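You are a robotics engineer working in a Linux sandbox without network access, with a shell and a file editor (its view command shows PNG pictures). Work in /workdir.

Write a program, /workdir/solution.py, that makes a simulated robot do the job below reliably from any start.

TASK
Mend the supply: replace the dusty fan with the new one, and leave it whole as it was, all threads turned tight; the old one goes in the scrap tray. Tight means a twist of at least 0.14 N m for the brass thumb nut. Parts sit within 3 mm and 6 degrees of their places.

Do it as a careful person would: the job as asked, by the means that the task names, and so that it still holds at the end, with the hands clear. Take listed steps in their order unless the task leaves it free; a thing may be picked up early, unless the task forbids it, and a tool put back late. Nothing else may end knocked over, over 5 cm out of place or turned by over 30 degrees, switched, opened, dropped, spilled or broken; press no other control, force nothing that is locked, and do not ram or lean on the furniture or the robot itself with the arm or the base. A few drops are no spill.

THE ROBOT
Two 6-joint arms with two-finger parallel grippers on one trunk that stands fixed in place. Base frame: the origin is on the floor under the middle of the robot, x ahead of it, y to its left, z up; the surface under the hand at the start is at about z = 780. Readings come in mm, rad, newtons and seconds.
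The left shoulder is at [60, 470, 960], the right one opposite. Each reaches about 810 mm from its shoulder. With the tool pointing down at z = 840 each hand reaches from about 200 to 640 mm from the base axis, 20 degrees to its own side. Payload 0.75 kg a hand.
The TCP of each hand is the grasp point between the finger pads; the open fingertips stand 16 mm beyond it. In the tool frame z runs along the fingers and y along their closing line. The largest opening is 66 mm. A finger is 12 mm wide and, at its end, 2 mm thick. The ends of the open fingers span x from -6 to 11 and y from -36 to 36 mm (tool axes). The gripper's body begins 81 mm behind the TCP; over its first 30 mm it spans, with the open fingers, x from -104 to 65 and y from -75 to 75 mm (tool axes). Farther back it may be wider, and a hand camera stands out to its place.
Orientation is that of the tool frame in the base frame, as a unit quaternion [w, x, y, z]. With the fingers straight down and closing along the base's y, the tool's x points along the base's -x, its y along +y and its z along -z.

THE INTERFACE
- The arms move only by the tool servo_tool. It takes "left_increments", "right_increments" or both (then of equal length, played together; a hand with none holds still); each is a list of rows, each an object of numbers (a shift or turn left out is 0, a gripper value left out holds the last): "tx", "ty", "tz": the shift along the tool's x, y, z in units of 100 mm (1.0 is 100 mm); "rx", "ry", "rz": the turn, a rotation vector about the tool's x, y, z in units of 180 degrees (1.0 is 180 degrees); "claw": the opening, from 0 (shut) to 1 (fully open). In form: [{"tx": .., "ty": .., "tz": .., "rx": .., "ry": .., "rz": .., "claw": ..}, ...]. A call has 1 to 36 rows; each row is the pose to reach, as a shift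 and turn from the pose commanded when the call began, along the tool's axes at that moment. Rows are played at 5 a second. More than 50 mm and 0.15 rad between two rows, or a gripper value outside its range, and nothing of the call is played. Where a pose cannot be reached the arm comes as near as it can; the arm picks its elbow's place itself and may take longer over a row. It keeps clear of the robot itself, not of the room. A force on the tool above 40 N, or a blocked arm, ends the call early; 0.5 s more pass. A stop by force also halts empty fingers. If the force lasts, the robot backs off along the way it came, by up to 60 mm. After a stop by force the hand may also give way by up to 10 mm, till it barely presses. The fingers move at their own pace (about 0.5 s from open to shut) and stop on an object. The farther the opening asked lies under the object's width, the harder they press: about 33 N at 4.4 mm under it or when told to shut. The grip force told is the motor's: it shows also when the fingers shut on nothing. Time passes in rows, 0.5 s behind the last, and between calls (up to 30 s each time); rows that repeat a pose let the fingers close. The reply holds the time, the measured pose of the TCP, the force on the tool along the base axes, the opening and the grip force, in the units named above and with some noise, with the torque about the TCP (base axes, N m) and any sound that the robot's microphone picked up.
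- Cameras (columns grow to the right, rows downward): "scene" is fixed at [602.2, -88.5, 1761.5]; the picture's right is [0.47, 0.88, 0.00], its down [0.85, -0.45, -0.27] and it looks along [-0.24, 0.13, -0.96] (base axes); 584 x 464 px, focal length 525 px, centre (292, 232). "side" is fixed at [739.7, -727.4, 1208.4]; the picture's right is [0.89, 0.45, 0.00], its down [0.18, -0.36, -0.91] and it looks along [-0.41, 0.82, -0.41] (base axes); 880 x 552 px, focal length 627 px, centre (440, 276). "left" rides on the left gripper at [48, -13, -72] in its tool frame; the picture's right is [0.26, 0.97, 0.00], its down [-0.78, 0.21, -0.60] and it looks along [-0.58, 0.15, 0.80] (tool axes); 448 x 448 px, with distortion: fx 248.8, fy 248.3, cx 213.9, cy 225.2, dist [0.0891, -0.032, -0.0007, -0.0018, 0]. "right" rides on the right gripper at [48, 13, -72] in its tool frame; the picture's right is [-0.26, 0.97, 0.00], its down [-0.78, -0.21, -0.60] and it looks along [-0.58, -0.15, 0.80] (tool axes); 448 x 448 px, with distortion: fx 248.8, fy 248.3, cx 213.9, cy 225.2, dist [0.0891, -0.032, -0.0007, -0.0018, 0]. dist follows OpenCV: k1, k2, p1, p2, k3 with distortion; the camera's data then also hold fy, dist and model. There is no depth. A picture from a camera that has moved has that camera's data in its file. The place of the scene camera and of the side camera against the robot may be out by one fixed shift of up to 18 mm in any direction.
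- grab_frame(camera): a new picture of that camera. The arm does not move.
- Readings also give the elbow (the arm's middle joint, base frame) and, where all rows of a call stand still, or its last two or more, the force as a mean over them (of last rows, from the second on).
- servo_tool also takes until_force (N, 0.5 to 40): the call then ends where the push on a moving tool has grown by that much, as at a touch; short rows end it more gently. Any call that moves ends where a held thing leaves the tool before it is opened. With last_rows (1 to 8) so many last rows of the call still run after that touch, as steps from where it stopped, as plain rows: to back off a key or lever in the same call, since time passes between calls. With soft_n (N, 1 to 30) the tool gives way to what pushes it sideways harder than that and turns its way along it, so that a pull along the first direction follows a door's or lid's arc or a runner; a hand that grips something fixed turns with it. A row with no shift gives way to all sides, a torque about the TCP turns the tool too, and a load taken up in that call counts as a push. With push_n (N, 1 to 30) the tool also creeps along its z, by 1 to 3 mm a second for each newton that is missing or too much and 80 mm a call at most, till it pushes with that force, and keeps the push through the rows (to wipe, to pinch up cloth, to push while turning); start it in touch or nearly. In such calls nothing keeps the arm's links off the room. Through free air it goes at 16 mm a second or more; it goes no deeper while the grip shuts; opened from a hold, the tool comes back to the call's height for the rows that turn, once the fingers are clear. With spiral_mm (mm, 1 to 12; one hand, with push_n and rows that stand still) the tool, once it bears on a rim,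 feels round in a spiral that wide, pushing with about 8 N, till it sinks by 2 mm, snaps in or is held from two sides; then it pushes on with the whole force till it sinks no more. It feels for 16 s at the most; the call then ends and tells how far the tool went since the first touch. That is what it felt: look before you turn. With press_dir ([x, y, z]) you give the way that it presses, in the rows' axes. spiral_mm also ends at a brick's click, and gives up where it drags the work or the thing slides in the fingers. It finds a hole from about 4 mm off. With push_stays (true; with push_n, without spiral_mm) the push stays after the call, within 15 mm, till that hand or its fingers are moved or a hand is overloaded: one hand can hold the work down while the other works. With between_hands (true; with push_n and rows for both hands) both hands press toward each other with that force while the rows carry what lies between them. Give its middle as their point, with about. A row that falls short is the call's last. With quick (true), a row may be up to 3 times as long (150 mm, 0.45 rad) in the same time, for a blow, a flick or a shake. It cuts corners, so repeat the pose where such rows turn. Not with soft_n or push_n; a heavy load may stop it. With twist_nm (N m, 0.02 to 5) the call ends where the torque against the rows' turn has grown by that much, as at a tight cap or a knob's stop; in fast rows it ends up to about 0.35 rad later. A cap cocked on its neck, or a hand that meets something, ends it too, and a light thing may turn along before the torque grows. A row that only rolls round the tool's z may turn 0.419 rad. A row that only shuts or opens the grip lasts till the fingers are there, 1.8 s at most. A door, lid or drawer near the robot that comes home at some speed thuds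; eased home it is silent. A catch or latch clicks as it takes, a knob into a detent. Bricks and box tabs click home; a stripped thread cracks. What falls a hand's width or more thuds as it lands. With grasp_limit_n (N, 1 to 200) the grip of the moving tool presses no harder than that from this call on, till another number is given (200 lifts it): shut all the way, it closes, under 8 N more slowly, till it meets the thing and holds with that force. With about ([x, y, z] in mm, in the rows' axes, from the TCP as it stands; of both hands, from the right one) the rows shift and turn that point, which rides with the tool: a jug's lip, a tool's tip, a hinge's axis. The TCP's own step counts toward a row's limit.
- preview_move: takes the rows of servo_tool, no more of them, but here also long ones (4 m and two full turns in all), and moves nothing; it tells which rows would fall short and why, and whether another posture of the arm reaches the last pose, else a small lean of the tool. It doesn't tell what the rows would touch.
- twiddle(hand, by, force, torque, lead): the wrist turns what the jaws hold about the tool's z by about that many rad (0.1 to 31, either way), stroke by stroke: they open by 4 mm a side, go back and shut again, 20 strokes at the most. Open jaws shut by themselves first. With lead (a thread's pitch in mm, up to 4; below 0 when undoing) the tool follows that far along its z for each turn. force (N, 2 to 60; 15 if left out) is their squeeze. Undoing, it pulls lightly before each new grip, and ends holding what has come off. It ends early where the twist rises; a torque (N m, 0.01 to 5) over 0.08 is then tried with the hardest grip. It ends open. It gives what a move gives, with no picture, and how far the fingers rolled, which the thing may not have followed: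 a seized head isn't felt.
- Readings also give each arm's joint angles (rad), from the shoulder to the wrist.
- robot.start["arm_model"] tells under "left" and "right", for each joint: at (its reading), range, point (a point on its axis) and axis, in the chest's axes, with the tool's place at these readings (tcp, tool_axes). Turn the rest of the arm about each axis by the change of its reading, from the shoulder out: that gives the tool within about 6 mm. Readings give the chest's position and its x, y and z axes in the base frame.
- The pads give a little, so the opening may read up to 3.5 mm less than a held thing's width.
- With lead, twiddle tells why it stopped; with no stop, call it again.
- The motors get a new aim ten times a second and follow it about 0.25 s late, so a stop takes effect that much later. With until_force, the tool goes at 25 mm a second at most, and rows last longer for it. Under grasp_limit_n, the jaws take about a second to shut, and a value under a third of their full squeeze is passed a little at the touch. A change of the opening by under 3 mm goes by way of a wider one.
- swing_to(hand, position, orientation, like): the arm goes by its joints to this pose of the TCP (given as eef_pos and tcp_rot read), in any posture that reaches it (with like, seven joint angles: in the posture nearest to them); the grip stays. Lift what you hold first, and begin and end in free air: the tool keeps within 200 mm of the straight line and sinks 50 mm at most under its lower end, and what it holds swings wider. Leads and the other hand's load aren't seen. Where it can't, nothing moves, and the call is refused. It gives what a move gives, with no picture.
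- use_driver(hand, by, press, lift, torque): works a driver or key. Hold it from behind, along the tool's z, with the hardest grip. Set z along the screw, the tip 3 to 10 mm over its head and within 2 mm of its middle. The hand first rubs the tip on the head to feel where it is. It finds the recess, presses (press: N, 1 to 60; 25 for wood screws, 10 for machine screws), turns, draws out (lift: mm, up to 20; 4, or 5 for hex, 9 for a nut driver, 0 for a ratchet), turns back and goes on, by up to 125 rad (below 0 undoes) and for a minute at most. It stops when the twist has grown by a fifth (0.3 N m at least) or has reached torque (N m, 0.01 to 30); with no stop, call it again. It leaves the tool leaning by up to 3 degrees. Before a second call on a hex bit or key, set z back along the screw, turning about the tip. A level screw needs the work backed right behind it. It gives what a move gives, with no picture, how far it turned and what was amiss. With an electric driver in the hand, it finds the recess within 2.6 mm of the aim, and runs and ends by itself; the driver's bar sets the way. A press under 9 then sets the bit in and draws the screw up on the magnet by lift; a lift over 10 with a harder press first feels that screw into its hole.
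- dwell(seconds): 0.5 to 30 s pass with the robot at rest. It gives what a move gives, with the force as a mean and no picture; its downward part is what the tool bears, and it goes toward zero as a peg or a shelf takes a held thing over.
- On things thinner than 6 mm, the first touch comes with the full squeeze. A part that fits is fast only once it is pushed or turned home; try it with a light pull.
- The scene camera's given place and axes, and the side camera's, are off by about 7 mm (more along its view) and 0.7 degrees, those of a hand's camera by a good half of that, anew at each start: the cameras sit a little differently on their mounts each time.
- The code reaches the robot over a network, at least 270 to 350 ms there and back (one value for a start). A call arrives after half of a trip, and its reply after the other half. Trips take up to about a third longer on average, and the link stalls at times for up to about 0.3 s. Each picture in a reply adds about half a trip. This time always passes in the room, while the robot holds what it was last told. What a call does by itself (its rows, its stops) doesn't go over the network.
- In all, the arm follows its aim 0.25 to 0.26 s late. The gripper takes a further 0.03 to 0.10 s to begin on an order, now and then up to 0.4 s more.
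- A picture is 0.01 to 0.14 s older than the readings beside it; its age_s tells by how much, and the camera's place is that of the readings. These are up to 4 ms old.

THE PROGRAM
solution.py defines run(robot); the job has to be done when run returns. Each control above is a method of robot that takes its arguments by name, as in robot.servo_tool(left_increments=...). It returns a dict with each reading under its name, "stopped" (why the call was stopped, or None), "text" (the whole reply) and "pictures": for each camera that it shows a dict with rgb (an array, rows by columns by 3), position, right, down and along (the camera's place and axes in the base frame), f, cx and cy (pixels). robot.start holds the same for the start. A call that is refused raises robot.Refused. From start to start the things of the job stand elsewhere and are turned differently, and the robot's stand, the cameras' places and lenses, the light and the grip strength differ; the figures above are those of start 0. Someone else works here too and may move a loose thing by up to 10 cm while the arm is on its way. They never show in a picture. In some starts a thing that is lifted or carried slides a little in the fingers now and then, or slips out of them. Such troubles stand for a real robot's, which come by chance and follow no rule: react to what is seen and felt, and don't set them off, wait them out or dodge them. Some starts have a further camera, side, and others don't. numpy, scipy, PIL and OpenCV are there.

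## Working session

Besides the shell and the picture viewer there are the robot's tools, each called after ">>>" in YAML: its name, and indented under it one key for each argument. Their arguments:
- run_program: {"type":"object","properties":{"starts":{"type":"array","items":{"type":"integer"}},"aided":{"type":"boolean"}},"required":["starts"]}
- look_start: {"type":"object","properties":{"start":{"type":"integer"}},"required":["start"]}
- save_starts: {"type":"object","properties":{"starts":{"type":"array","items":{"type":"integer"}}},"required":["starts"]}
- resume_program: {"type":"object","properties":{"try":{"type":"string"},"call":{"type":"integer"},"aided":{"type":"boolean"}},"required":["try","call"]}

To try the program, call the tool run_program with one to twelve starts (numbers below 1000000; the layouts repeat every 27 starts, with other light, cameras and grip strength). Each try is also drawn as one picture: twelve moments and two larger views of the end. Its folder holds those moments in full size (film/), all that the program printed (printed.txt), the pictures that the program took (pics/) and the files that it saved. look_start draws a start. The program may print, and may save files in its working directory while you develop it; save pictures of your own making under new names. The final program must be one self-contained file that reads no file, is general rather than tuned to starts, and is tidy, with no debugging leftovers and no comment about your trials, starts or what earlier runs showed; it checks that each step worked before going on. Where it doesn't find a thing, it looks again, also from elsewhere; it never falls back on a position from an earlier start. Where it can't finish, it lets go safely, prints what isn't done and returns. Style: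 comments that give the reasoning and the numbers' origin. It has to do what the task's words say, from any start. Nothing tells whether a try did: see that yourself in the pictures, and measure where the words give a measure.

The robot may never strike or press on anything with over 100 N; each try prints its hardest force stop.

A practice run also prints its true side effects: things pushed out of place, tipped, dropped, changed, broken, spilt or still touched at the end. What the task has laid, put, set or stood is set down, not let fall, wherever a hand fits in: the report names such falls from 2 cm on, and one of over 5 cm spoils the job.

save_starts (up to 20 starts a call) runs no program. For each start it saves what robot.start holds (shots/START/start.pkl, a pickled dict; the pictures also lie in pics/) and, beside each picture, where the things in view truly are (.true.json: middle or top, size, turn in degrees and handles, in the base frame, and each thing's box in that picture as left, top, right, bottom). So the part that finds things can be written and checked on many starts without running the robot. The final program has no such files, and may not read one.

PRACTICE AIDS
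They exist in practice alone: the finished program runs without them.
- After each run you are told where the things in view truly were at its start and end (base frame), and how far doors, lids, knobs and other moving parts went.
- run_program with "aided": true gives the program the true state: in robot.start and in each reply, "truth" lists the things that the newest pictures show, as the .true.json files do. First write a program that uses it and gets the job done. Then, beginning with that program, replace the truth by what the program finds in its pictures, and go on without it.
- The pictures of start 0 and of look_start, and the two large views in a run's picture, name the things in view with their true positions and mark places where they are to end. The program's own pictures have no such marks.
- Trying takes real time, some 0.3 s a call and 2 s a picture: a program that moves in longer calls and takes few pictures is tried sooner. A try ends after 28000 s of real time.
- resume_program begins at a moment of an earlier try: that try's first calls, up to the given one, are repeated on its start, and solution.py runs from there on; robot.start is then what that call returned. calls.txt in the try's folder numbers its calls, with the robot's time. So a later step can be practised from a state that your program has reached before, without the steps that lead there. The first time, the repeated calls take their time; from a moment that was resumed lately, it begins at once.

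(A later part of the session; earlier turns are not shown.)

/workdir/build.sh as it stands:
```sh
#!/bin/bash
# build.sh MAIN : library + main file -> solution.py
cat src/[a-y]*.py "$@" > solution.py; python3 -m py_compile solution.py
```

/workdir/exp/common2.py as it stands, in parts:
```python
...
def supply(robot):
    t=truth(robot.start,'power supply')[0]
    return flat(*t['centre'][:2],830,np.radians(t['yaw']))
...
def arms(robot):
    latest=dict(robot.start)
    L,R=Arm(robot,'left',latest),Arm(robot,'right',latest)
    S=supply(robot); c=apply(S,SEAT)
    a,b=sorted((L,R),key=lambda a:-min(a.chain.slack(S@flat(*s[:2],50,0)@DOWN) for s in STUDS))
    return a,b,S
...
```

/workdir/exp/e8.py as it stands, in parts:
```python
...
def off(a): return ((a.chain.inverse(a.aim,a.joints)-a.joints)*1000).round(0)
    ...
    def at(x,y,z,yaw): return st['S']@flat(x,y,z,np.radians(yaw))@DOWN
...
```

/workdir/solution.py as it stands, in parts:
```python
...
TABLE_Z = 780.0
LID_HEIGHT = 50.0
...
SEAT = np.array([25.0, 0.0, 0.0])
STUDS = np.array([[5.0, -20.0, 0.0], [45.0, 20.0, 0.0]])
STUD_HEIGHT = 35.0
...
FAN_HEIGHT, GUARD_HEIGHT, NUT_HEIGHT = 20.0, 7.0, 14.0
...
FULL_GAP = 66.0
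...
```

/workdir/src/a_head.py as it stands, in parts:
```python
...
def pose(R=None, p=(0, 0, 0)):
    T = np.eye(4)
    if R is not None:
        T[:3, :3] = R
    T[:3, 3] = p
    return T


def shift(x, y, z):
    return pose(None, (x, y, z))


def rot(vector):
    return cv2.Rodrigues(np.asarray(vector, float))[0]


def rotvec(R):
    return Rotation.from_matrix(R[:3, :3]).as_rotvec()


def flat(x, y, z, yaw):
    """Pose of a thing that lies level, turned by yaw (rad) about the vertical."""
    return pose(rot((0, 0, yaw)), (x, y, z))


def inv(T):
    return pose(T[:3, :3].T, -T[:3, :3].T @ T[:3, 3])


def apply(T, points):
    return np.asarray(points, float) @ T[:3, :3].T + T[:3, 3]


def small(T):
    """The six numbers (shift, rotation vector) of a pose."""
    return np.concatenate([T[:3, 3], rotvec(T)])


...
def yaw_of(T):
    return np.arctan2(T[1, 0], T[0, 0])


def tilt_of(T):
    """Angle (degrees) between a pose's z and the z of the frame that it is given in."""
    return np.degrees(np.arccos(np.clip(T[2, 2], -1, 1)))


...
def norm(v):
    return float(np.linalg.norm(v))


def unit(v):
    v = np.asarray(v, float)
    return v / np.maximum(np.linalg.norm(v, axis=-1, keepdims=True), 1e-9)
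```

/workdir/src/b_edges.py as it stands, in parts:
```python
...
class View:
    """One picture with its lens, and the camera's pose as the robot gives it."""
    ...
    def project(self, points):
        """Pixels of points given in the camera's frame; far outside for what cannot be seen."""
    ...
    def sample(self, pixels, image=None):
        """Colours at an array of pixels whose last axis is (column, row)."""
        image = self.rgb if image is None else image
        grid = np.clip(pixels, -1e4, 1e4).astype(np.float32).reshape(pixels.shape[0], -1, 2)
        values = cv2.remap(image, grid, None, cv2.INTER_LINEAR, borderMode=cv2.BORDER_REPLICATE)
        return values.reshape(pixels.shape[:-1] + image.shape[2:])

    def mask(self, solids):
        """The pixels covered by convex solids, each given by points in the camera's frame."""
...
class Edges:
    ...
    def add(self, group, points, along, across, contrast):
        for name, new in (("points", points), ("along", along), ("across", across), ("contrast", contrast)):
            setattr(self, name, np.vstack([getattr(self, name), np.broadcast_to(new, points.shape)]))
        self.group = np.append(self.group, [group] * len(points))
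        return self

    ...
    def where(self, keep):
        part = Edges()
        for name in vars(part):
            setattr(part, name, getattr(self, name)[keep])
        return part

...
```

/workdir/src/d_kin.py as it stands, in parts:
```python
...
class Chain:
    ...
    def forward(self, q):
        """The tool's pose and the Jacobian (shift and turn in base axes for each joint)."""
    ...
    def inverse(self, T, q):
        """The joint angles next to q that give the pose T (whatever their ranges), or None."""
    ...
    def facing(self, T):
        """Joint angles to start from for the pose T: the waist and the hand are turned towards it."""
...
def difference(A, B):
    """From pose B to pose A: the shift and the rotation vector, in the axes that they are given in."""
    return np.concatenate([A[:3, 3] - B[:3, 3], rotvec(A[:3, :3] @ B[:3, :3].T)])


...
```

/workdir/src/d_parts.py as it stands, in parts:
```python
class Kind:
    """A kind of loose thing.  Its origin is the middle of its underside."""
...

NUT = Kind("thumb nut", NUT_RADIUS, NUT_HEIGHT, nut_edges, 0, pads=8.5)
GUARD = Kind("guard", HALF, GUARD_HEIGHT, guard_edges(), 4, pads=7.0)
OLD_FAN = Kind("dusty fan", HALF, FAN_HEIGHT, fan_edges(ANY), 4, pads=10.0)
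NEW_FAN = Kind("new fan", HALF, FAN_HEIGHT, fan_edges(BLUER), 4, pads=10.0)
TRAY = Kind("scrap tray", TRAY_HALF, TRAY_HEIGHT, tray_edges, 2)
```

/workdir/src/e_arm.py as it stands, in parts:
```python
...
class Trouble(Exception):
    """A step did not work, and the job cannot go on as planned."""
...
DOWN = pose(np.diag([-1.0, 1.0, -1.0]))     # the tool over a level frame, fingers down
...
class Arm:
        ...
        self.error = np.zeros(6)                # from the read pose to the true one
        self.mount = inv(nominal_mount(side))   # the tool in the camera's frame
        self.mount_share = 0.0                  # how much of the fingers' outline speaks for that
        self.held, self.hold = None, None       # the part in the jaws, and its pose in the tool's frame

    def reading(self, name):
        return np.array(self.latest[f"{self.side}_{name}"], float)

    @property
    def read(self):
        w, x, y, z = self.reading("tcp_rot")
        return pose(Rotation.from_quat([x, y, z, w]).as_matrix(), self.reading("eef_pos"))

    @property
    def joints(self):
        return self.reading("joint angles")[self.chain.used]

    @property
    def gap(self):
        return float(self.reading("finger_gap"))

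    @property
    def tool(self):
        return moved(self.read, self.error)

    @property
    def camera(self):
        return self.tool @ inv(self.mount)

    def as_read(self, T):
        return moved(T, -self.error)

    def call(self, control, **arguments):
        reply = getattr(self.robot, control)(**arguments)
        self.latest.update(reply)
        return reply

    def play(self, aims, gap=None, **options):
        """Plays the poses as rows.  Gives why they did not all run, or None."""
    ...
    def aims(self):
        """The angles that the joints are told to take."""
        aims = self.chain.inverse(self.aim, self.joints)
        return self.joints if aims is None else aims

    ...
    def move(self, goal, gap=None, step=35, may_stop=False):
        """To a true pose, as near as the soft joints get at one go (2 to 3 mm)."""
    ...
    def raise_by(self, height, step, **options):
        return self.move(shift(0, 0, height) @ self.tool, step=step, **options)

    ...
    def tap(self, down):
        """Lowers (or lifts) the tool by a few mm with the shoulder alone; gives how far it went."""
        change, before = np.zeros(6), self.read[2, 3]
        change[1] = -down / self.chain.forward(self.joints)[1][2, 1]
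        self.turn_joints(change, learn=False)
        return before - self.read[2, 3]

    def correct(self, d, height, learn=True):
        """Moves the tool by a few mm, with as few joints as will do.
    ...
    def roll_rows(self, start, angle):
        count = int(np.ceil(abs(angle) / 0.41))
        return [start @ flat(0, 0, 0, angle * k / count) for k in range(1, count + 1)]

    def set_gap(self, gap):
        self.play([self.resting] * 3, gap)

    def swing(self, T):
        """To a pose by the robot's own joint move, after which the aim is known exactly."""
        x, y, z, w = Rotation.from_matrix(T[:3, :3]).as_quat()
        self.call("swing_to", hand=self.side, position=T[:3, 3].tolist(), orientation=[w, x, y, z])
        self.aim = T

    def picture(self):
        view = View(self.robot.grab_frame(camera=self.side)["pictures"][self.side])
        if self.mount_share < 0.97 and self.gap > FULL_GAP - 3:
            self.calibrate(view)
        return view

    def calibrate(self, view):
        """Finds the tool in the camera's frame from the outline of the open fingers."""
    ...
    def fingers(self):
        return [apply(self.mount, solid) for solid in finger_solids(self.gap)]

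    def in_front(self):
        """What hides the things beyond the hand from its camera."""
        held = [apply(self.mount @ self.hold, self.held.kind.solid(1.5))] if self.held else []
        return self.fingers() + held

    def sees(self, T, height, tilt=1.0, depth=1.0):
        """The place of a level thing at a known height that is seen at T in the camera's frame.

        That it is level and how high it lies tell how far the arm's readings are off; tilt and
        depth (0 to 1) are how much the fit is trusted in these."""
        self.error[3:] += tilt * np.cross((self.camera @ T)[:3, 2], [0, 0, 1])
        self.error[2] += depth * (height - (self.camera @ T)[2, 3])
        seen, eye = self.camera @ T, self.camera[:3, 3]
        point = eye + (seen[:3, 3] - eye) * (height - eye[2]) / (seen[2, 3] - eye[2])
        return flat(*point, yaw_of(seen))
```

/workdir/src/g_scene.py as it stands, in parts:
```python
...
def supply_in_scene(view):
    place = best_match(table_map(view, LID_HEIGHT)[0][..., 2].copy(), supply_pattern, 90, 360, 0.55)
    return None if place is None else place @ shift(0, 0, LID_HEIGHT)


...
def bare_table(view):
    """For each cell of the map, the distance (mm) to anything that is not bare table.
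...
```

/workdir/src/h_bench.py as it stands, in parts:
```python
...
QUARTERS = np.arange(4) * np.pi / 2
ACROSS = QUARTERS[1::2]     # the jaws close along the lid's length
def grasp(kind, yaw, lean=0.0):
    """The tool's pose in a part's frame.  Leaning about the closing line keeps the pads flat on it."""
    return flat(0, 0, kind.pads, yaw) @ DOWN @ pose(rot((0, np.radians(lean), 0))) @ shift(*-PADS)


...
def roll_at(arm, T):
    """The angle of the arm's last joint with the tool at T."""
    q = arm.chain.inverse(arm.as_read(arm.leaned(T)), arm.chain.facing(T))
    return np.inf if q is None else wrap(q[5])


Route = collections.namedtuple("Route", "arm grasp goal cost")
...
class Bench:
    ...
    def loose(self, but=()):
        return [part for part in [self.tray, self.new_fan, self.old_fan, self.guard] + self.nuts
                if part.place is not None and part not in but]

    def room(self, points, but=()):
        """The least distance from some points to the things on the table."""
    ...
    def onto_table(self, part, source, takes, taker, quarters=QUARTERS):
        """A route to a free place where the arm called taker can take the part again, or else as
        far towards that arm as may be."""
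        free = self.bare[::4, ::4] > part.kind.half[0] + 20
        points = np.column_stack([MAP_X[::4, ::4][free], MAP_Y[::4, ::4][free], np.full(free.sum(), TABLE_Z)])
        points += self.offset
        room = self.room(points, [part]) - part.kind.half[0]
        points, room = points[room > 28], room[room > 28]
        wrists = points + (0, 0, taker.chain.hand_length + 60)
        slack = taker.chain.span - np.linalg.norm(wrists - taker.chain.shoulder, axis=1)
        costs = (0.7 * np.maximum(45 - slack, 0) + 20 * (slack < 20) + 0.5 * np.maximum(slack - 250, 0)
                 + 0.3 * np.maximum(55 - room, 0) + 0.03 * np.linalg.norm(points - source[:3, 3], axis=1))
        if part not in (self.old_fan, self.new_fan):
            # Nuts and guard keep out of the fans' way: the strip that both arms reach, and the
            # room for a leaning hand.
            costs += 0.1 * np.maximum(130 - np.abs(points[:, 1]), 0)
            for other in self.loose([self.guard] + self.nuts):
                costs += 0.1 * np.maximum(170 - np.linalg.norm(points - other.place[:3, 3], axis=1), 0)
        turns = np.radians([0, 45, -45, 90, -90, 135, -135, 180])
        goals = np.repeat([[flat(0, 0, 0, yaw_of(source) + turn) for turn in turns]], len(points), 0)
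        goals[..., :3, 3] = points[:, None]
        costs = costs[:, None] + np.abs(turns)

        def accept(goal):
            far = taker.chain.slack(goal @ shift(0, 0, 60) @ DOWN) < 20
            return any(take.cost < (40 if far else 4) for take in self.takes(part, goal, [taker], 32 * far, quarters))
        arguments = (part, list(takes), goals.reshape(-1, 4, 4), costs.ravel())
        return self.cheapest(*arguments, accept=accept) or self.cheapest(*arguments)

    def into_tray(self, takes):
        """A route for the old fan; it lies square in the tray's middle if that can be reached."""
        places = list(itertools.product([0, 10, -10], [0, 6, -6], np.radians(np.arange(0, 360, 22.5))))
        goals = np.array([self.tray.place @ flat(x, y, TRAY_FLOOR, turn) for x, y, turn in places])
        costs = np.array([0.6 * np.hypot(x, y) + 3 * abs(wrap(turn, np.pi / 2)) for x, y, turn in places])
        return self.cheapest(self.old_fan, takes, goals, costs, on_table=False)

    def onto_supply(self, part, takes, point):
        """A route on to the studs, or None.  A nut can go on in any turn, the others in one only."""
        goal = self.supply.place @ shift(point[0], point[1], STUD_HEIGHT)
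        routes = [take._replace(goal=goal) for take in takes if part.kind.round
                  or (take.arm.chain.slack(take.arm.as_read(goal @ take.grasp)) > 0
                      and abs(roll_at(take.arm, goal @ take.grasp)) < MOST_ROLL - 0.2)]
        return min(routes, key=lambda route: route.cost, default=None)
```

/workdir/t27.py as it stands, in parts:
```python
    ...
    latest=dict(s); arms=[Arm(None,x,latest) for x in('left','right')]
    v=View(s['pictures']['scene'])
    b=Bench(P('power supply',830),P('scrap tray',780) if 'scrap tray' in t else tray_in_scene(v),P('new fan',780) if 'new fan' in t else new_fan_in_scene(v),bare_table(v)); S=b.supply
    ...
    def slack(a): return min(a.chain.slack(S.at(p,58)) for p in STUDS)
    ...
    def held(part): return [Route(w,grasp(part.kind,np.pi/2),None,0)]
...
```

```bash
cd /workdir; ls runs/010_start0/pics | head -6; head -8 runs/010_start0/calls.txt | cut -c1-150; df -h /workdir | tail -1; python3 - <<'E'
s=open('src/h_bench.py').read()
s=s.replace('''        room = self.room(points, [part]) - part.kind.half[0]
''','''        room = np.minimum(self.room(points, [part]), self.bare[::4, ::4][free] + 10) - part.kind.half[0]
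''')
open('src/h_bench.py','w').write(s)
s=open('src/e_arm.py').read()
s=s.replace('''    def set_gap(self, gap):
''','''    @property
    def roll(self):
        """The last joint's angle; it grows as a nut is screwed in."""
        return self.joints[5] * self.roll_sign

    def roll_to(self, roll, start, gap):
        """Sets the jaws at the aim start, and then turns the last joint alone."""
        rows = self.roll_rows(start, roll - self.roll)
        stop = self.play([start] * 2 + rows + rows[-1:], gap)
        if stop:
            raise Trouble(f"the {self.side} hand was stopped: {stop}")

    def touch_down(self, most):
        """Taps downwards till two taps in a row find the way blocked; gives whether they did."""
        lowest = self.read[2, 3] - most
        while self.read[2, 3] > lowest:
            if self.tap(3.5) < 1.2 and self.tap(4.5) < 1.5:
                return True
        return False

    def set_gap(self, gap):
''')
s=s.replace('''    def swing(self, T):''','''    def grip(self, part, place):
        """Shuts the jaws on a part that lies at this place.  They centre it and square it up."""
        hold = inv(self.tool) @ (self.in_line(place) if part.kind.round else place)
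        self.set_gap(0)
        if abs(self.gap - 2 * part.kind.half[0] + 1) > 4:
            self.set_gap(part.kind.opening)
            raise Trouble(f"the {self.side} hand missed the {part.kind.name}")
        across = hold[:3, np.abs(hold[1, :2]).argmax()]
        middle = apply(hold, (0, 0, part.kind.pads)) * [1, 0, 1]
        R = rot(np.cross(across, [0, np.sign(across[1]), 0])) @ hold[:3, :3]
        self.held, self.hold = part, pose(R, middle) @ shift(0, 0, -part.kind.pads)

    def let_go(self, gap):
        self.held = None
        self.set_gap(gap)

    def in_line(self, T):
        """The level pose at T's position that is turned as the hand is."""
        return flat(*T[:3, 3], np.arctan2(-self.tool[0, 1], self.tool[1, 1]))

    def swing(self, T):''')
s=s.replace('''        self.call("swing_to", hand=self.side, position=T[:3, 3].tolist(), orientation=[w, x, y, z])
''','''        like = np.zeros(7)
        like[self.chain.used] = self.chain.inverse(T, self.chain.facing(T))
        self.call("swing_to", hand=self.side, position=T[:3, 3].tolist(), orientation=[w, x, y, z],
                  like=like.tolist())
''')
s=s.replace("    def sees(self, T, height, tilt=1.0, depth=1.0):","    def sees(self, T, height):").replace('''how far the arm's readings are off; tilt and
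        depth (0 to 1) are how much the fit is trusted in these."""
        self.error[3:] += tilt * np.cross((self.camera @ T)[:3, 2], [0, 0, 1])
        self.error[2] += depth * (height - (self.camera @ T)[2, 3])
        seen, eye = self.camera @ T, self.camera[:3, 3]
        point = eye + (seen[:3, 3] - eye) * (height - eye[2]) / (seen[2, 3] - eye[2])
        return flat(*point, yaw_of(seen))
''','''how far the arm's readings are off."""
        self.error[3:] = rotvec(rot(np.cross((self.camera @ T)[:3, 2], [0, 0, 1])) @ rot(self.error[3:]))
        self.error[2] += height - (self.camera @ T)[2, 3]
        seen = self.camera @ T
        return flat(*seen[:3, 3], yaw_of(seen))
''')
open('src/e_arm.py','w').write(s)
s=open('src/d_parts.py').read()
s=s.replace('''NUT = Kind(''','''def label_print(view, T):
    """The print on the hub of a fan at T in the camera's frame, ready to be correlated."""
    x, y = np.meshgrid(*[np.linspace(-9, 9, 37)] * 2)
    grey = view.sample(view.project(apply(T, np.stack([x, y, 0 * x + FAN_HEIGHT - 0.5], -1)))).mean(2)
    inside = np.hypot(x, y) < 8.6
    ink = cv2.GaussianBlur(np.where(inside, np.median(grey[inside]) - grey, 0), (0, 0), 1.2)
    return inside * (ink - ink[inside].mean()) / (ink[inside].std() * np.sqrt(inside.sum()) + 1e-9)


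NUT = Kind(''',1)
open('src/d_parts.py','w').write(s)
E
cat > src/i_hands.py <<'E'

# ---------------------------------------------------------------------------------------------
# Finding things, taking them and setting them down
# ---------------------------------------------------------------------------------------------

TRAVEL = TABLE_Z + 140      # a carried part then passes 25 mm over the nuts


def backed_off(T, distance):
    return T @ shift(0, 0, -distance)


class Hands:
    def __init__(self, robot):
        self.robot, latest = robot, dict(robot.start)
        self.arms = [Arm(robot, side, latest) for side in ("left", "right")]
        self.bench = self.supply = None
        self.label = None       # the old fan's print, as it lay on the supply

    # --- moving about

    @staticmethod
    def rest_pose(arm):
        return flat(320, 0.95 * arm.chain.shoulder[1], 1010, 0) @ DOWN

    @staticmethod
    def rise(arm):
        if arm.tool[2, 3] < TRAVEL - 8:
            arm.raise_by(TRAVEL - arm.tool[2, 3], step=15)

    def park(self, arm):
        if norm(difference(self.rest_pose(arm), arm.tool)[:2]) > 40:
            self.rise(arm)
            arm.move(self.rest_pose(arm))

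    def travel(self, arm, goal, gap=None):
        """Up, across and down to a pose, with the other arm out of the way."""
        self.park(self.arms[arm is self.arms[0]])
        self.rise(arm)
        arm.move(shift(0, 0, max(TRAVEL - goal[2, 3], 0)) @ goal, gap)
        if goal[2, 3] < TRAVEL - 3:
            arm.move(goal, step=18)

    @staticmethod
    def align(arm, look, goal, side, height, turn=3.0, tries=8):
        """Looks and corrects till the tool, or the part in it, is at goal() within these mm and
        degrees.  Gives whether it got there."""
        for attempt in range(tries + 1):
            look()
            carried = arm.hold if arm.held else np.eye(4)
            d = difference(goal(), arm.tool @ carried)
            coarse = norm(d[:3]) > 7 or (attempt < 2 and np.degrees(norm(d[3:5])) > 2.5)
            if not coarse and norm(d[:2]) < side and abs(d[2]) < height and np.degrees(abs(d[5])) < turn:
                return True
            if attempt < tries and coarse:
                arm.move(goal() @ inv(carried), step=8)
            elif attempt < tries:
                arm.correct(0.85 * d, 0.7 * height)
        return False

    # --- looking

    def scene(self):
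        for arm in self.arms:
            self.park(arm)
        return View(self.robot.grab_frame(camera="scene")["pictures"]["scene"])

    def see_supply(self, arm, doubt=8):
        """Takes the supply's place from a new picture, and gives that picture."""
        for doubt in (doubt, 2 * doubt + 20):
            view = arm.picture()
            fit = self.supply.fit(view, inv(arm.camera) @ self.supply.place, arm.in_front(), doubt)
            if fit.score >= 0.7:
                self.supply.place = arm.sees(fit.T @ shift(*SEAT), TABLE_Z + LID_HEIGHT) @ shift(*-SEAT)
                return view
        raise Trouble("the supply is not to be seen")

    def visit_supply(self, arm, gap=None):
        """Looks at the supply from above: from one side, from the other, and after a new overview."""
        for attempt in range(4):
            views = sorted((self.supply.at((12, 0), 92 + 10 * attempt, yaw) for yaw in ACROSS),
                           key=lambda T: abs(roll_at(arm, T)))
            self.travel(arm, views[attempt % 2], gap)
            try:
                return self.see_supply(arm, 45)
            except Trouble:
                place = supply_in_scene(self.scene()) if attempt == 1 else None
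                self.supply.place = self.supply.place if place is None else shift(*self.bench.offset) @ place
        raise Trouble("the supply is not to be found")

    def fit_part(self, arm, view, part, place, doubt, turn=15):
        """A part near this place, in the camera's frame; None if the picture does not show it."""
        sigma = (30, 30, 2.5, 0.3, 0.3, 0.01) if part.kind.round else (30, 30, 6, 2, 2, 10)
        others = [other.place[:3, 3] for other in self.bench.loose([part, self.bench.tray])]
        for fit in part.kind.fits(view, inv(arm.camera) @ place, view.mask(arm.in_front()), doubt, sigma, turn):
            seen = (arm.camera @ fit.T)[:3, 3]
            if fit.score >= 0.72 and (part.kind is TRAY or all(norm(seen - other) > 18 for other in others)):
                return fit.T @ self.right_way_round(view, fit.T) if part.kind is NEW_FAN else fit.T
        return None

    def right_way_round(self, view, T):
        """The quarter turn that makes the new fan's label read as the old one's did.  The seat has
        contacts on one side, so the fan has to go on that way round."""
        turns = [flat(0, 0, 0, yaw) for yaw in QUARTERS]
        likeness = [np.sum(self.label * label_print(view, T @ turn)) for turn in turns]
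        second, best = np.sort(likeness)[-2:]
        return turns[np.argmax(likeness)] if best > second + 0.1 else np.eye(4)

    def see_part(self, arm, part, doubts=(8, 30)):
        """Takes a lying part's place from a new picture."""
        view = arm.picture()
        for doubt in doubts:
            T = self.fit_part(arm, view, part, part.place, doubt, 15 if doubt < 60 else 180 / max(part.kind.symmetry, 1))
            if T is not None:
                part.place = arm.sees(T, part.place[2, 3])
                return view
        raise Trouble(f"the {part.kind.name} is not to be seen")

    def find(self, arm, part, hover):
        """Looks for a part from a pose over its last place, and then from elsewhere."""
        self.travel(arm, hover, None if arm.held else FULL_GAP)
        try:
            return self.see_part(arm, part, (45, 125))
        except Trouble:
            pass
        finder = {NEW_FAN: new_fan_in_scene, TRAY: tray_in_scene}.get(part.kind)
        place = finder(self.scene()) if finder else None
        if place is not None:
            part.place = shift(*self.bench.offset) @ place
        middle = part.place
        for far, bearing in [(0, 0)] + [(far, yaw) for far in (70, 150) for yaw in QUARTERS]:
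            near = flat(*middle[:3, 3], bearing) @ shift(far, 0, 0)
            part.place = flat(*near[:3, 3], yaw_of(middle))
            looker = arm if arm.held else max(self.arms, key=lambda a: a.chain.slack(near @ DOWN) + 60 * (a is arm))
            above = flat(*near[:2, 3], TRAVEL + 25, bearing) @ DOWN
            if looker.chain.slack(above) > -130:
                self.travel(looker, above, None if looker.held else FULL_GAP)
                try:
                    return self.see_part(looker, part, (100,))
                except Trouble:
                    pass
        part.place = middle
        raise Trouble(f"the {part.kind.name} is not to be found")

    @staticmethod
    def see_held(arm, view):
        """Measures how the part sits in the jaws.  The pads leave it free to slide along them and
        to pivot about their closing line."""
        kind = arm.held.kind
        sigma = (3, 0.5, 1.5, 0.7, 3, 0.01) if kind.round else (3, 3, 3, 3, 3, 2)
        for fit in kind.fits(view, arm.mount @ arm.hold, view.mask(arm.fingers()), 10, sigma, 4):
            if fit.score >= 0.65:
                arm.hold = inv(arm.mount) @ fit.T
                return

    # --- carrying

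    def fetch(self, part, plan):
        """Takes a lying part by the route that plan() gives once the part has been seen."""
        route = plan()
        for attempt in range(3):
            arm = route.arm if route else max(self.arms, key=lambda a: a.chain.slack(part.place @ DOWN))
            G = route.grasp if route else grasp(part.kind, 0)
            self.find(arm, part, backed_off(part.place @ G, 115))
            route = plan()
            if route and route.arm is arm:
                break
        if not route:
            raise Trouble(f"no hand can get at the {part.kind.name}")
        arm, G = route.arm, route.grasp
        self.travel(arm, backed_off(part.place @ G, 65), FULL_GAP)
        self.see_part(arm, part, (20, 125))
        route = plan()
        if not route or route.arm is not arm:
            raise Trouble(f"the {part.kind.name} lies otherwise than it seemed")
        G = route.grasp
        if norm(difference(backed_off(part.place @ G, 65), arm.tool) / [20, 20, 20, 0.3, 0.3, 0.3]) > 1:
            self.travel(arm, backed_off(part.place @ G, 65))
            self.see_part(arm, part)
        self.close_in(arm, part, lambda: part.place, G, lambda: self.see_part(arm, part))
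        arm.raise_by(45, step=8)
        part.place = None
        return route

    def close_in(self, arm, part, place, G, look):
        """Lowers the open jaws round a part in two stages, and grips it."""
        for distance, step in ((28, 12), (4, 7)):
            arm.move(backed_off(place() @ G, distance), part.kind.opening, step)
            look() if distance > 10 else None
        self.align(arm, look, lambda: place() @ G, 1.2 if part.kind.round else 2.0, 1.3)
        arm.grip(part, place())

    def set_down(self, arm, goal, gap):
        """Lowers the held part on to a level place till it is borne, and lets go of it."""
        part = arm.held
        self.travel(arm, shift(0, 0, 45) @ goal @ inv(arm.hold))
        self.see_held(arm, arm.picture())
        arm.move(shift(0, 0, 10) @ goal @ inv(arm.hold), step=7)
        if not arm.touch_down(35):
            raise Trouble(f"nothing bears the {part.kind.name}")
        lying = arm.tool @ arm.hold
        arm.error[2] += goal[2, 3] - lying[2, 3]
        part.place = flat(*lying[:2, 3], goal[2, 3], yaw_of(lying))
        arm.let_go(gap)
        arm.raise_by(40, step=10)
        self.see_part(arm, part)

    def lay_aside(self, arm, taker, quarters=QUARTERS):
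        part = arm.held
        route = self.bench.onto_table(part, arm.tool @ arm.hold, [Route(arm, inv(arm.hold), None, 0)], taker, quarters)
        if route is None:
            raise Trouble(f"there is no free place for the {part.kind.name}")
        self.set_down(arm, route.goal, part.kind.opening)
E
cat > src/j_job.py <<'E'

# ---------------------------------------------------------------------------------------------
# The job
# ---------------------------------------------------------------------------------------------

STROKE = 2.8            # a stroke rolls the wrist from minus to plus this, of its 3.05 rad
NUT_SEATED, NUT_FREE = 27.0, 31.0
NUT_GRIP = 18.5         # the TCP over a nut's underside


class Job(Hands):
    def __init__(self, robot):
        super().__init__(robot)
        self.worker = None      # the arm that works at the supply
        self.scrapped, self.tight = False, set()

    # --- getting ready

    def survey(self):
        for arm in self.arms:
            arm.calibrate(View(self.robot.start["pictures"][arm.side]))
            arm.swing(self.rest_pose(arm))
        for _ in range(3):
            view = self.scene()
            places = [finder(view) for finder in (supply_in_scene, tray_in_scene, new_fan_in_scene)]
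            if all(place is not None for place in places):
                break
        else:
            raise Trouble("the supply, the tray and the new fan are not all to be seen")
        self.bench = Bench(*places, bare_table(view))
        self.supply = self.bench.supply
        self.worker = max(self.arms, key=self.nut_slack)
        self.visit_supply(self.worker, FULL_GAP)
        self.bench.offset[:2] = (self.supply.place - places[0])[:2, 3]
        for part in self.bench.loose():
            part.place = shift(*self.bench.offset) @ part.place

    def nut_slack(self, arm):
        return min(arm.chain.slack(arm.as_read(self.supply.at(stud, 58))) for stud in STUDS)

    def draw_near(self):
        """Slides the supply, by a nut, till the hand can stand upright over both nuts."""
        arm = self.worker
        if self.nut_slack(arm) < 4:
            way = unit((arm.chain.shoulder - self.supply.place[:3, 3]) * [1, 1, 0])
            way *= min(18 - self.nut_slack(arm), 28)
            stud = max((0, 1), key=lambda i: apply(self.supply.place, STUDS[i]) @ way)
            self.round_nut(stud, NUT_SEATED, 0)
            arm.set_gap(0)
            arm.move(shift(*way) @ arm.tool, step=3)
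            arm.let_go(NUT.opening)
            self.supply.place = shift(*way) @ self.supply.place
            self.visit_supply(arm)

    # --- nuts

    def over_stud(self, stud, z):
        """The tool upright over a stud, turned as it is now."""
        return self.worker.in_line(self.supply.at(STUDS[stud], z)) @ DOWN

    def centre_on_nut(self, stud, z):
        arm = self.worker
        if not self.align(arm, lambda: self.see_supply(arm), lambda: self.over_stud(stud, z + NUT_GRIP + 0.5), 1.2, 1.8):
            if norm(difference(self.over_stud(stud, z + NUT_GRIP), arm.tool)[:3]) > 3:
                raise Trouble("the hand does not settle round the nut")

    def round_nut(self, stud, z, roll):
        """Brings the open jaws down round a nut on its stud, with the wrist at this roll."""
        arm = self.worker
        self.travel(arm, self.over_stud(stud, 88))
        arm.roll_to(roll, arm.resting, NUT.opening)
        self.see_supply(arm, 20)
        arm.move(self.over_stud(stud, z + 40), step=10)
        self.see_supply(arm)
        arm.move(self.over_stud(stud, z + NUT_GRIP + 2), step=7)
        self.centre_on_nut(stud, z)

    def take_off_nut(self, stud):
        arm, nut = self.worker, self.bench.nuts[stud]
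        self.visit_supply(arm)
        self.round_nut(stud, NUT_SEATED, STROKE)
        for count in range(1, 13):
            z = min(NUT_SEATED + 0.62 * count, NUT_FREE)
            # Only breaking the nut loose needs the hard grip; the light one drags the supply less.
            arm.roll_to(-STROKE, arm.resting, 0 if count == 1 or count >= 7 else 17)
            if count >= 7 and self.nut_comes_off(nut, stud):
                return self.lay_aside(arm, arm)
            arm.roll_to(STROKE, arm.aim, NUT.opening)
            self.centre_on_nut(stud, z)
        raise Trouble("a nut does not come off")

    def nut_comes_off(self, nut, stud):
        arm = self.worker
        self.see_supply(arm)
        arm.grip(nut, self.supply.place @ shift(*STUDS[stud][:2], NUT_FREE))
        start = arm.read
        arm.raise_by(10, step=2.5, may_stop=True)
        if self.held_on_lid()[2, 3] > NUT_FREE + 4.5:
            self.supply.nuts.discard(stud)
            return True
        arm.tap(arm.read[2, 3] - start[2, 3])
        arm.let_go(NUT.opening)
        return False

    def put_on_nut(self, stud):
        arm, bench = self.worker, self.bench
        nut = min((nut for nut in bench.nuts if nut.place is not None),
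                  key=lambda nut: norm(nut.place[:3, 3] - self.supply.place[:3, 3]))
        self.make_ready(nut, STUDS[stud], 0, QUARTERS)
        self.visit_supply(arm)
        self.travel(arm, self.over_stud(stud, 88))
        arm.roll_to(-STROKE, arm.resting, None)
        self.thread_on(STUDS[stud], lambda z: arm.in_line(self.supply.at(STUDS[stud], z)))
        self.supply.nuts.add(stud)
        self.screw_down(stud)

    def screw_down(self, stud):
        pass

    # --- fans and guard

    def held_on_lid(self):
        """Looks, and gives the held part's pose in the lid's frame."""
        arm = self.worker
        self.see_held(arm, self.see_supply(arm))
        return inv(self.supply.place) @ arm.tool @ arm.hold

    def seat(self, z):
        return self.supply.place @ shift(SEAT[0], SEAT[1], z)

    def take_off(self, part):
        """Lifts the topmost part off the studs."""
        arm, floor = self.worker, self.supply.height - part.kind.height
        self.visit_supply(arm, FULL_GAP)
        G = min((grasp(part.kind, yaw) for yaw in ACROSS), key=lambda G: abs(roll_at(arm, self.seat(floor) @ G)))
        self.close_in(arm, part, lambda: self.seat(floor), G, lambda: self.see_supply(arm))
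        self.supply.parts.pop()
        view = arm.picture()
        self.see_held(arm, view)
        if part.kind is OLD_FAN:
            self.label = label_print(view, arm.mount @ arm.hold)
        for z in np.linspace(floor, STUD_HEIGHT + 8, 4 if part.kind is OLD_FAN else 3)[1:]:
            arm.move(self.seat(z) @ inv(arm.hold), step=3)
            lifted = self.held_on_lid()[2, 3]
        if lifted < STUD_HEIGHT + 1:
            raise Trouble(f"the {part.kind.name} sticks on the studs")

    def take_off_guard(self):
        self.take_off(self.bench.guard)
        self.lay_aside(self.worker, self.worker, ACROSS)

    def scrap_old_fan(self):
        """Into the tray, by way of the table and with the other hand if need be."""
        bench, fan = self.bench, self.bench.old_fan
        arm = self.worker
        if OLD_FAN in self.supply.parts:
            self.take_off(fan)
        for _ in range(5):
            taker = max(self.arms, key=lambda a: a.chain.slack(bench.tray.place @ DOWN))
            if fan.place is not None:
                def plan():
                    takes = list(bench.takes(fan, fan.place, self.arms, 40))
                    return bench.into_tray(takes) or bench.onto_table(fan, fan.place, takes, taker)
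                arm = self.fetch(fan, plan).arm
            if self.drop_in_tray(arm):
                self.scrapped = True
                return
            self.lay_aside(arm, taker)
        raise Trouble("the old fan cannot be brought to the tray")

    def drop_in_tray(self, arm):
        """Lays the held fan in the tray; gives False if this grasp does not reach there."""
        for look in (True, True, False):
            route = self.bench.into_tray([Route(arm, inv(arm.hold), None, 0)])
            if route is None:
                return False
            if look:
                self.find(arm, self.bench.tray, shift(0, 0, 95) @ route.goal @ route.grasp)
        self.set_down(arm, route.goal, 59)
        return True

    def make_ready(self, part, point, most_lean, quarters):
        """Gets a part into the worker's hand, upright; out of its reach, by way of the table."""
        bench, direct = self.bench, []

        def plan():
            direct[:] = [bench.onto_supply(part, bench.takes(part, part.place, [self.worker], most_lean, quarters), point)]
            return direct[0] or bench.onto_table(part, part.place, bench.takes(part, part.place, self.arms, 40),
                                                 self.worker, quarters)
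        for _ in range(5):
            arm = self.fetch(part, plan).arm
            if direct[0]:
                return
            self.lay_aside(arm, self.worker, quarters)
        raise Trouble(f"the {part.kind.name} cannot be brought to the supply")

    def thread_on(self, point, place):
        """Gets the studs' tips into the held part; place(z) is its pose in line with them."""
        arm = self.worker
        holes = np.zeros((1, 3)) if arm.held.kind.round else STUDS - SEAT
        self.travel(arm, place(STUD_HEIGHT + 22) @ inv(arm.hold))
        self.held_on_lid()
        arm.move(place(STUD_HEIGHT + 6) @ inv(arm.hold), step=7)
        for offset in [(0, 0, 0)] * 2 + [(np.cos(a), np.sin(a), 0) for a in np.arange(6) * 2.1 * np.pi / 3]:
            def goal():
                # The shoulder, which does the lowering, also draws the tool in a little.
                slope = arm.chain.forward(arm.joints)[1][:3, 1]
                over = max((arm.tool @ arm.hold - place(STUD_HEIGHT))[2, 3], 0)
                return shift(*(offset + over * slope / slope[2] * [1, 1, 0])) @ place(STUD_HEIGHT + 3)
            self.align(arm, self.held_on_lid, goal, 0.55, 1.6, 1.0)
            for _ in range(2):
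                arm.tap((arm.tool @ arm.hold - place(NUT_FREE))[2, 3])
                miss = apply(self.held_on_lid(), holes) - holes - point
                if miss[:, 2].max() < STUD_HEIGHT - 2:
                    break
            if miss[:, 2].max() < STUD_HEIGHT - 2 and np.linalg.norm(miss[:, :2], axis=1).max() < 1.8:
                return
            arm.tap(miss[:, 2].min() - STUD_HEIGHT - 4)
        raise Trouble(f"the {arm.held.kind.name} does not go on the studs")

    def mount(self, part):
        arm, floor = self.worker, self.supply.height
        self.make_ready(part, SEAT, 8, ACROSS)
        self.travel(arm, self.seat(75) @ inv(arm.hold))
        self.see_held(arm, self.see_supply(arm, 45))
        self.thread_on(SEAT, self.seat)
        for z in np.linspace(NUT_FREE, floor + 4, 4 if part.kind is NEW_FAN else 2)[1:]:
            arm.move(self.seat(z) @ inv(arm.hold), step=3, may_stop=True)
            self.held_on_lid()
        arm.touch_down(15)
        self.held_on_lid()
        arm.let_go(FULL_GAP)
        self.supply.parts.append(part.kind)
        arm.raise_by(28, step=8)
        T = self.fit_part(arm, self.see_supply(arm), part, self.seat(floor), 8)
        miss = None if T is None else small(inv(self.seat(floor)) @ arm.camera @ T)
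        if miss is None or norm(miss[:3]) > 2.5 or np.degrees(norm(miss[3:])) > 5:
            raise Trouble(f"the {part.kind.name} does not sit in its place")

    def steps(self):
        yield self.survey
        yield self.draw_near
        yield lambda: self.take_off_nut(0)
        yield lambda: self.take_off_nut(1)
        yield self.take_off_guard
        yield self.scrap_old_fan
        yield lambda: self.mount(self.bench.new_fan)
        yield lambda: self.mount(self.bench.guard)
        yield lambda: self.put_on_nut(0)
        yield lambda: self.put_on_nut(1)
E
cat > exp/spy.py <<'E'

import pickle,traceback,time,sys
np.set_printoptions(precision=2,suppress=True,linewidth=200)
def deg(v): return np.r_[v[:3],np.degrees(v[3:])]
LOG=[]; DEPTH=[0]; STATE={}
class Spy:
    def __init__(s,robot): s._r=robot; s.start=robot.start; s.Refused=robot.Refused; s.n=0; s.t=0; s.seen={}; STATE['robot']=s
    def __getattr__(s,name):
        def f(**kw):
            r=getattr(s._r,name)(**kw); s.n+=1; s.t=r.get('time_s',s.t)
            q=dict(r); q['pictures']={c:{k:v for k,v in p.items() if k!='rgb'} for c,p in (r.get('pictures') or {}).items()}
            LOG.append(dict(n=s.n,name=name,kw=kw,r=q))
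            e=extra(r)
            if name!='grab_frame' and (e or r.get('stopped')): say('!!',name,e)
            return r
        return f
def say(*a): r=STATE['robot']; print(f'{r.n:4d} {r.t:6.1f}','  '*DEPTH[0],*a)
def extra(r): return [l for l in r['text'].split('\n') if l and not any(l.startswith(k) for k in ('time_s','left_','right_','chest','left joints','right joints'))]
def tr(*names):
    for l in LOG[::-1]:
        if l['name']=='grab_frame': return [(t['name'][-5:],t.get('centre'),t['yaw'],t.get('tilt')) for t in l['r'].get('truth',[]) if any(n in t['name'] for n in names) and 'centre' in t]
def name_of(x):
    if isinstance(x,Arm): return x.side[0].upper()
    if isinstance(x,Part): return x.kind.name
    if isinstance(x,np.ndarray) and x.shape==(4,4): return str(x[:3,3].round(1))
    if isinstance(x,(int,float,np.floating)): return f'{x:.1f}'
    return ''
def trace(cls,name,after=None,enter=True):
    raw=cls.__dict__[name]; static=isinstance(raw,staticmethod); f=raw.__func__ if static else raw
    def g(*a,**k):
        if enter: say(name,*[name_of(x) for x in a]); DEPTH[0]+=1
        try: out=f(*a,**k)
        except Trouble as e: say('xx',name,e); raise
        finally: DEPTH[0]-=enter
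        if after: after(out,*a)
        return out
    setattr(cls,name,staticmethod(g) if static else g)
def keep(**k):
    for l in LOG[::-1]:
        if l['name']=='grab_frame': l.setdefault('fits',[]).append(k); return
def saw_supply(out,job,arm,*a):
    P=inv(job.supply.place)@arm.tool; f=STATE['lid']
    keep(kind='lid',T=f.T,mount=arm.mount,gap=arm.gap,parts=[p.name for p in job.supply.parts],nuts=set(job.supply.nuts),hold=arm.hold if arm.held else None,held=arm.held.kind.name if arm.held else None,score=f.score)
    say(f'lid {f.score:.2f} tcp',P[:3,3].round(1),f'tilt {tilt_of(P@DOWN):.1f} at',job.supply.place[:2,3].round(0),f'{np.degrees(yaw_of(job.supply.place)):.0f}','err',deg(arm.error)[2:5].round(1))
def saw_part(out,job,arm,part,*a):
    f=STATE['part']; keep(kind=part.kind.name,T=f.T,mount=arm.mount,gap=arm.gap,score=f.score)
    say(f'part {part.kind.name} {f.score:.2f} at',part.place[:3,3].round(1),f'{np.degrees(yaw_of(part.place)):.0f} tcp',(inv(part.place)@arm.tool)[:3,3].round(1),'err',deg(arm.error)[2:5].round(1),tr(part.kind.name))
def saw_held(out,arm,view):
    f=STATE['part']; keep(kind='held '+arm.held.kind.name,T=f.T,mount=arm.mount,gap=arm.gap,score=f.score)
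    say(f'held {f.score:.2f}',arm.hold[:3,3].round(1),'axis',np.degrees(arm.hold[:2,2]).round(1),'gap',arm.gap)
_fits=Kind.fits
def fits(*a,**k):
    for f in _fits(*a,**k): STATE['part']=f; yield f
Kind.fits=fits
_round=Hands.right_way_round
def rwr(self,view,T):
    say('label',np.array([np.sum(self.label*label_print(view,T@flat(0,0,0,y))) for y in QUARTERS])); return _round(self,view,T)
Hands.right_way_round=rwr
trace(Supply,'fit',lambda out,*a:STATE.update(lid=out),False)
trace(Hands,'see_supply',saw_supply,False); trace(Hands,'see_part',saw_part,False); trace(Hands,'see_held',saw_held,False)
trace(Hands,'align',lambda out,*a:say('aligned',out),False)
trace(Arm,'tap',lambda out,arm,down:say(f'tap {down:.1f} -> {out:.1f}'),False)
trace(Arm,'correct',lambda out,arm,d,*a:say('correct',deg(d/.85).round(1)),False)
trace(Arm,'move',lambda out,arm,goal,*a:say('move',arm.side[0],goal[:3,3].round(0),'miss',deg(difference(arm.tool,goal)).round(1),f'slack {arm.chain.slack(arm.read):.0f}'),False)
trace(Arm,'roll_to',lambda out,arm,*a:say(f'rolled {arm.roll:.2f} gap {arm.gap} M',arm.reading('ft_torque')),False)
trace(Arm,'grip',lambda out,arm,*a:say('gripped',arm.gap,arm.reading('grip_force'),arm.hold[:3,3].round(1)),False)
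trace(Job,'held_on_lid',lambda P,*a:say('on lid',P[:3,3].round(2),'rot',np.degrees(rotvec(flat(0,0,0,0)@P)).round(1) if not a[0].worker.held.kind.round else np.degrees(P[:2,2]).round(1),tr(a[0].worker.held.kind.name)),False)
for n in ('fetch','find','set_down','lay_aside','visit_supply','close_in'): trace(Hands,n)
for n in Job.__dict__:
    if n in ('survey','draw_near','round_nut','take_off_nut','nut_comes_off','put_on_nut','screw_down','take_off','scrap_old_fan','drop_in_tray','make_ready','thread_on','mount','tighten','recover','seat_part'): trace(Job,n)
def spied(main):
    def run(robot):
        try: main(Spy(robot))
        except Exception: traceback.print_exc(file=sys.stdout)
        finally:
            pickle.dump(LOG,open('log.pkl','wb')); say('END'); print('\n'*40)
    return run
E
cat > exp/e9.py <<'E'
def main(robot):
    j=Job(robot); j.survey(); j.draw_near(); a=j.worker
    def peek(): robot.grab_frame(camera=a.side); return tr('nut','supply')
    def lag(): return round((a.aims[5]-a.joints[5])*a.roll_sign*1000)
    def line(tag,t=False): say(tag,f'roll {a.roll:.3f} lag {lag()} Mz',a.reading('ft_torque')[2],'Fz',a.reading('contact_force')[2],'gap',a.gap,a.reading('grip_force'),peek() if t else '')
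    j.round_nut(0,NUT_SEATED,0.5); line('start',1)
    a.roll_to(-0.5,a.resting,0); line('loose',1)
    A=a.bearing; a.play([A]*2); r0=a.roll
    for k in range(1,35):
        a.play([A@flat(0,0,0,.05*k)]*3); line('step',k%2==0 and k>12)
        if abs(a.gap-19)>4: break
    a.set_gap(32); j.centre_on_nut(0,NUT_SEATED)
    for twist,step in ((.06,.05),(.1,.05),(.14,.05),(.1,.15),(.2,.05)):
        a.roll_to(0.8,a.resting,32); j.centre_on_nut(0,NUT_SEATED); line('before',1)
        a.roll_to(-0.4,a.resting,0); line('loose',1)
        A=a.bearing; a.play([A]*2); n=min(36,int(1.8/step))
        stop=a.play([A@flat(0,0,0,step*k) for k in range(1,n+1)],twist_nm=twist); line(f'TWIST {twist} {step} {stop}',1)
        a.set_gap(32)
    j.round_nut(1,NUT_SEATED,0.5); a.roll_to(-0.3,a.resting,0); line('loose',1); a.set_gap(32); j.centre_on_nut(1,NUT_SEATED)
    r=a.call('twiddle',hand=a.side,by=2.0,force=30,torque=0.2,lead=0.7); a.aim=a.read; line('twiddle',1)
    j.rise(a); j.label=np.zeros((37,37)); fan=j.bench.new_fan
    r=min(j.bench.takes(fan,fan.place,j.arms,40),key=lambda r:r.cost)
    j.fetch(fan,lambda:min(j.bench.takes(fan,fan.place,[r.arm],40),key=lambda r:r.cost,default=None)); j.lay_aside(r.arm,j.worker,ACROSS)
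run=spied(main)
E
./build.sh exp/spy.py exp/e9.py
```

```text
000_left.json
000_left.png
000_right.json
000_right.png
000_scene.json
000_scene.png
1 1.9 s swing_to
2 3.1 s swing_to
3 3.5 s grab_frame
4 6.4 s servo_tool
5 6.8 s grab_frame
6 9.4 s servo_tool
7 12.7 s servo_tool
8 13.1 s grab_frame
/dev/vda        252G  3.0G   79G   4% /
```

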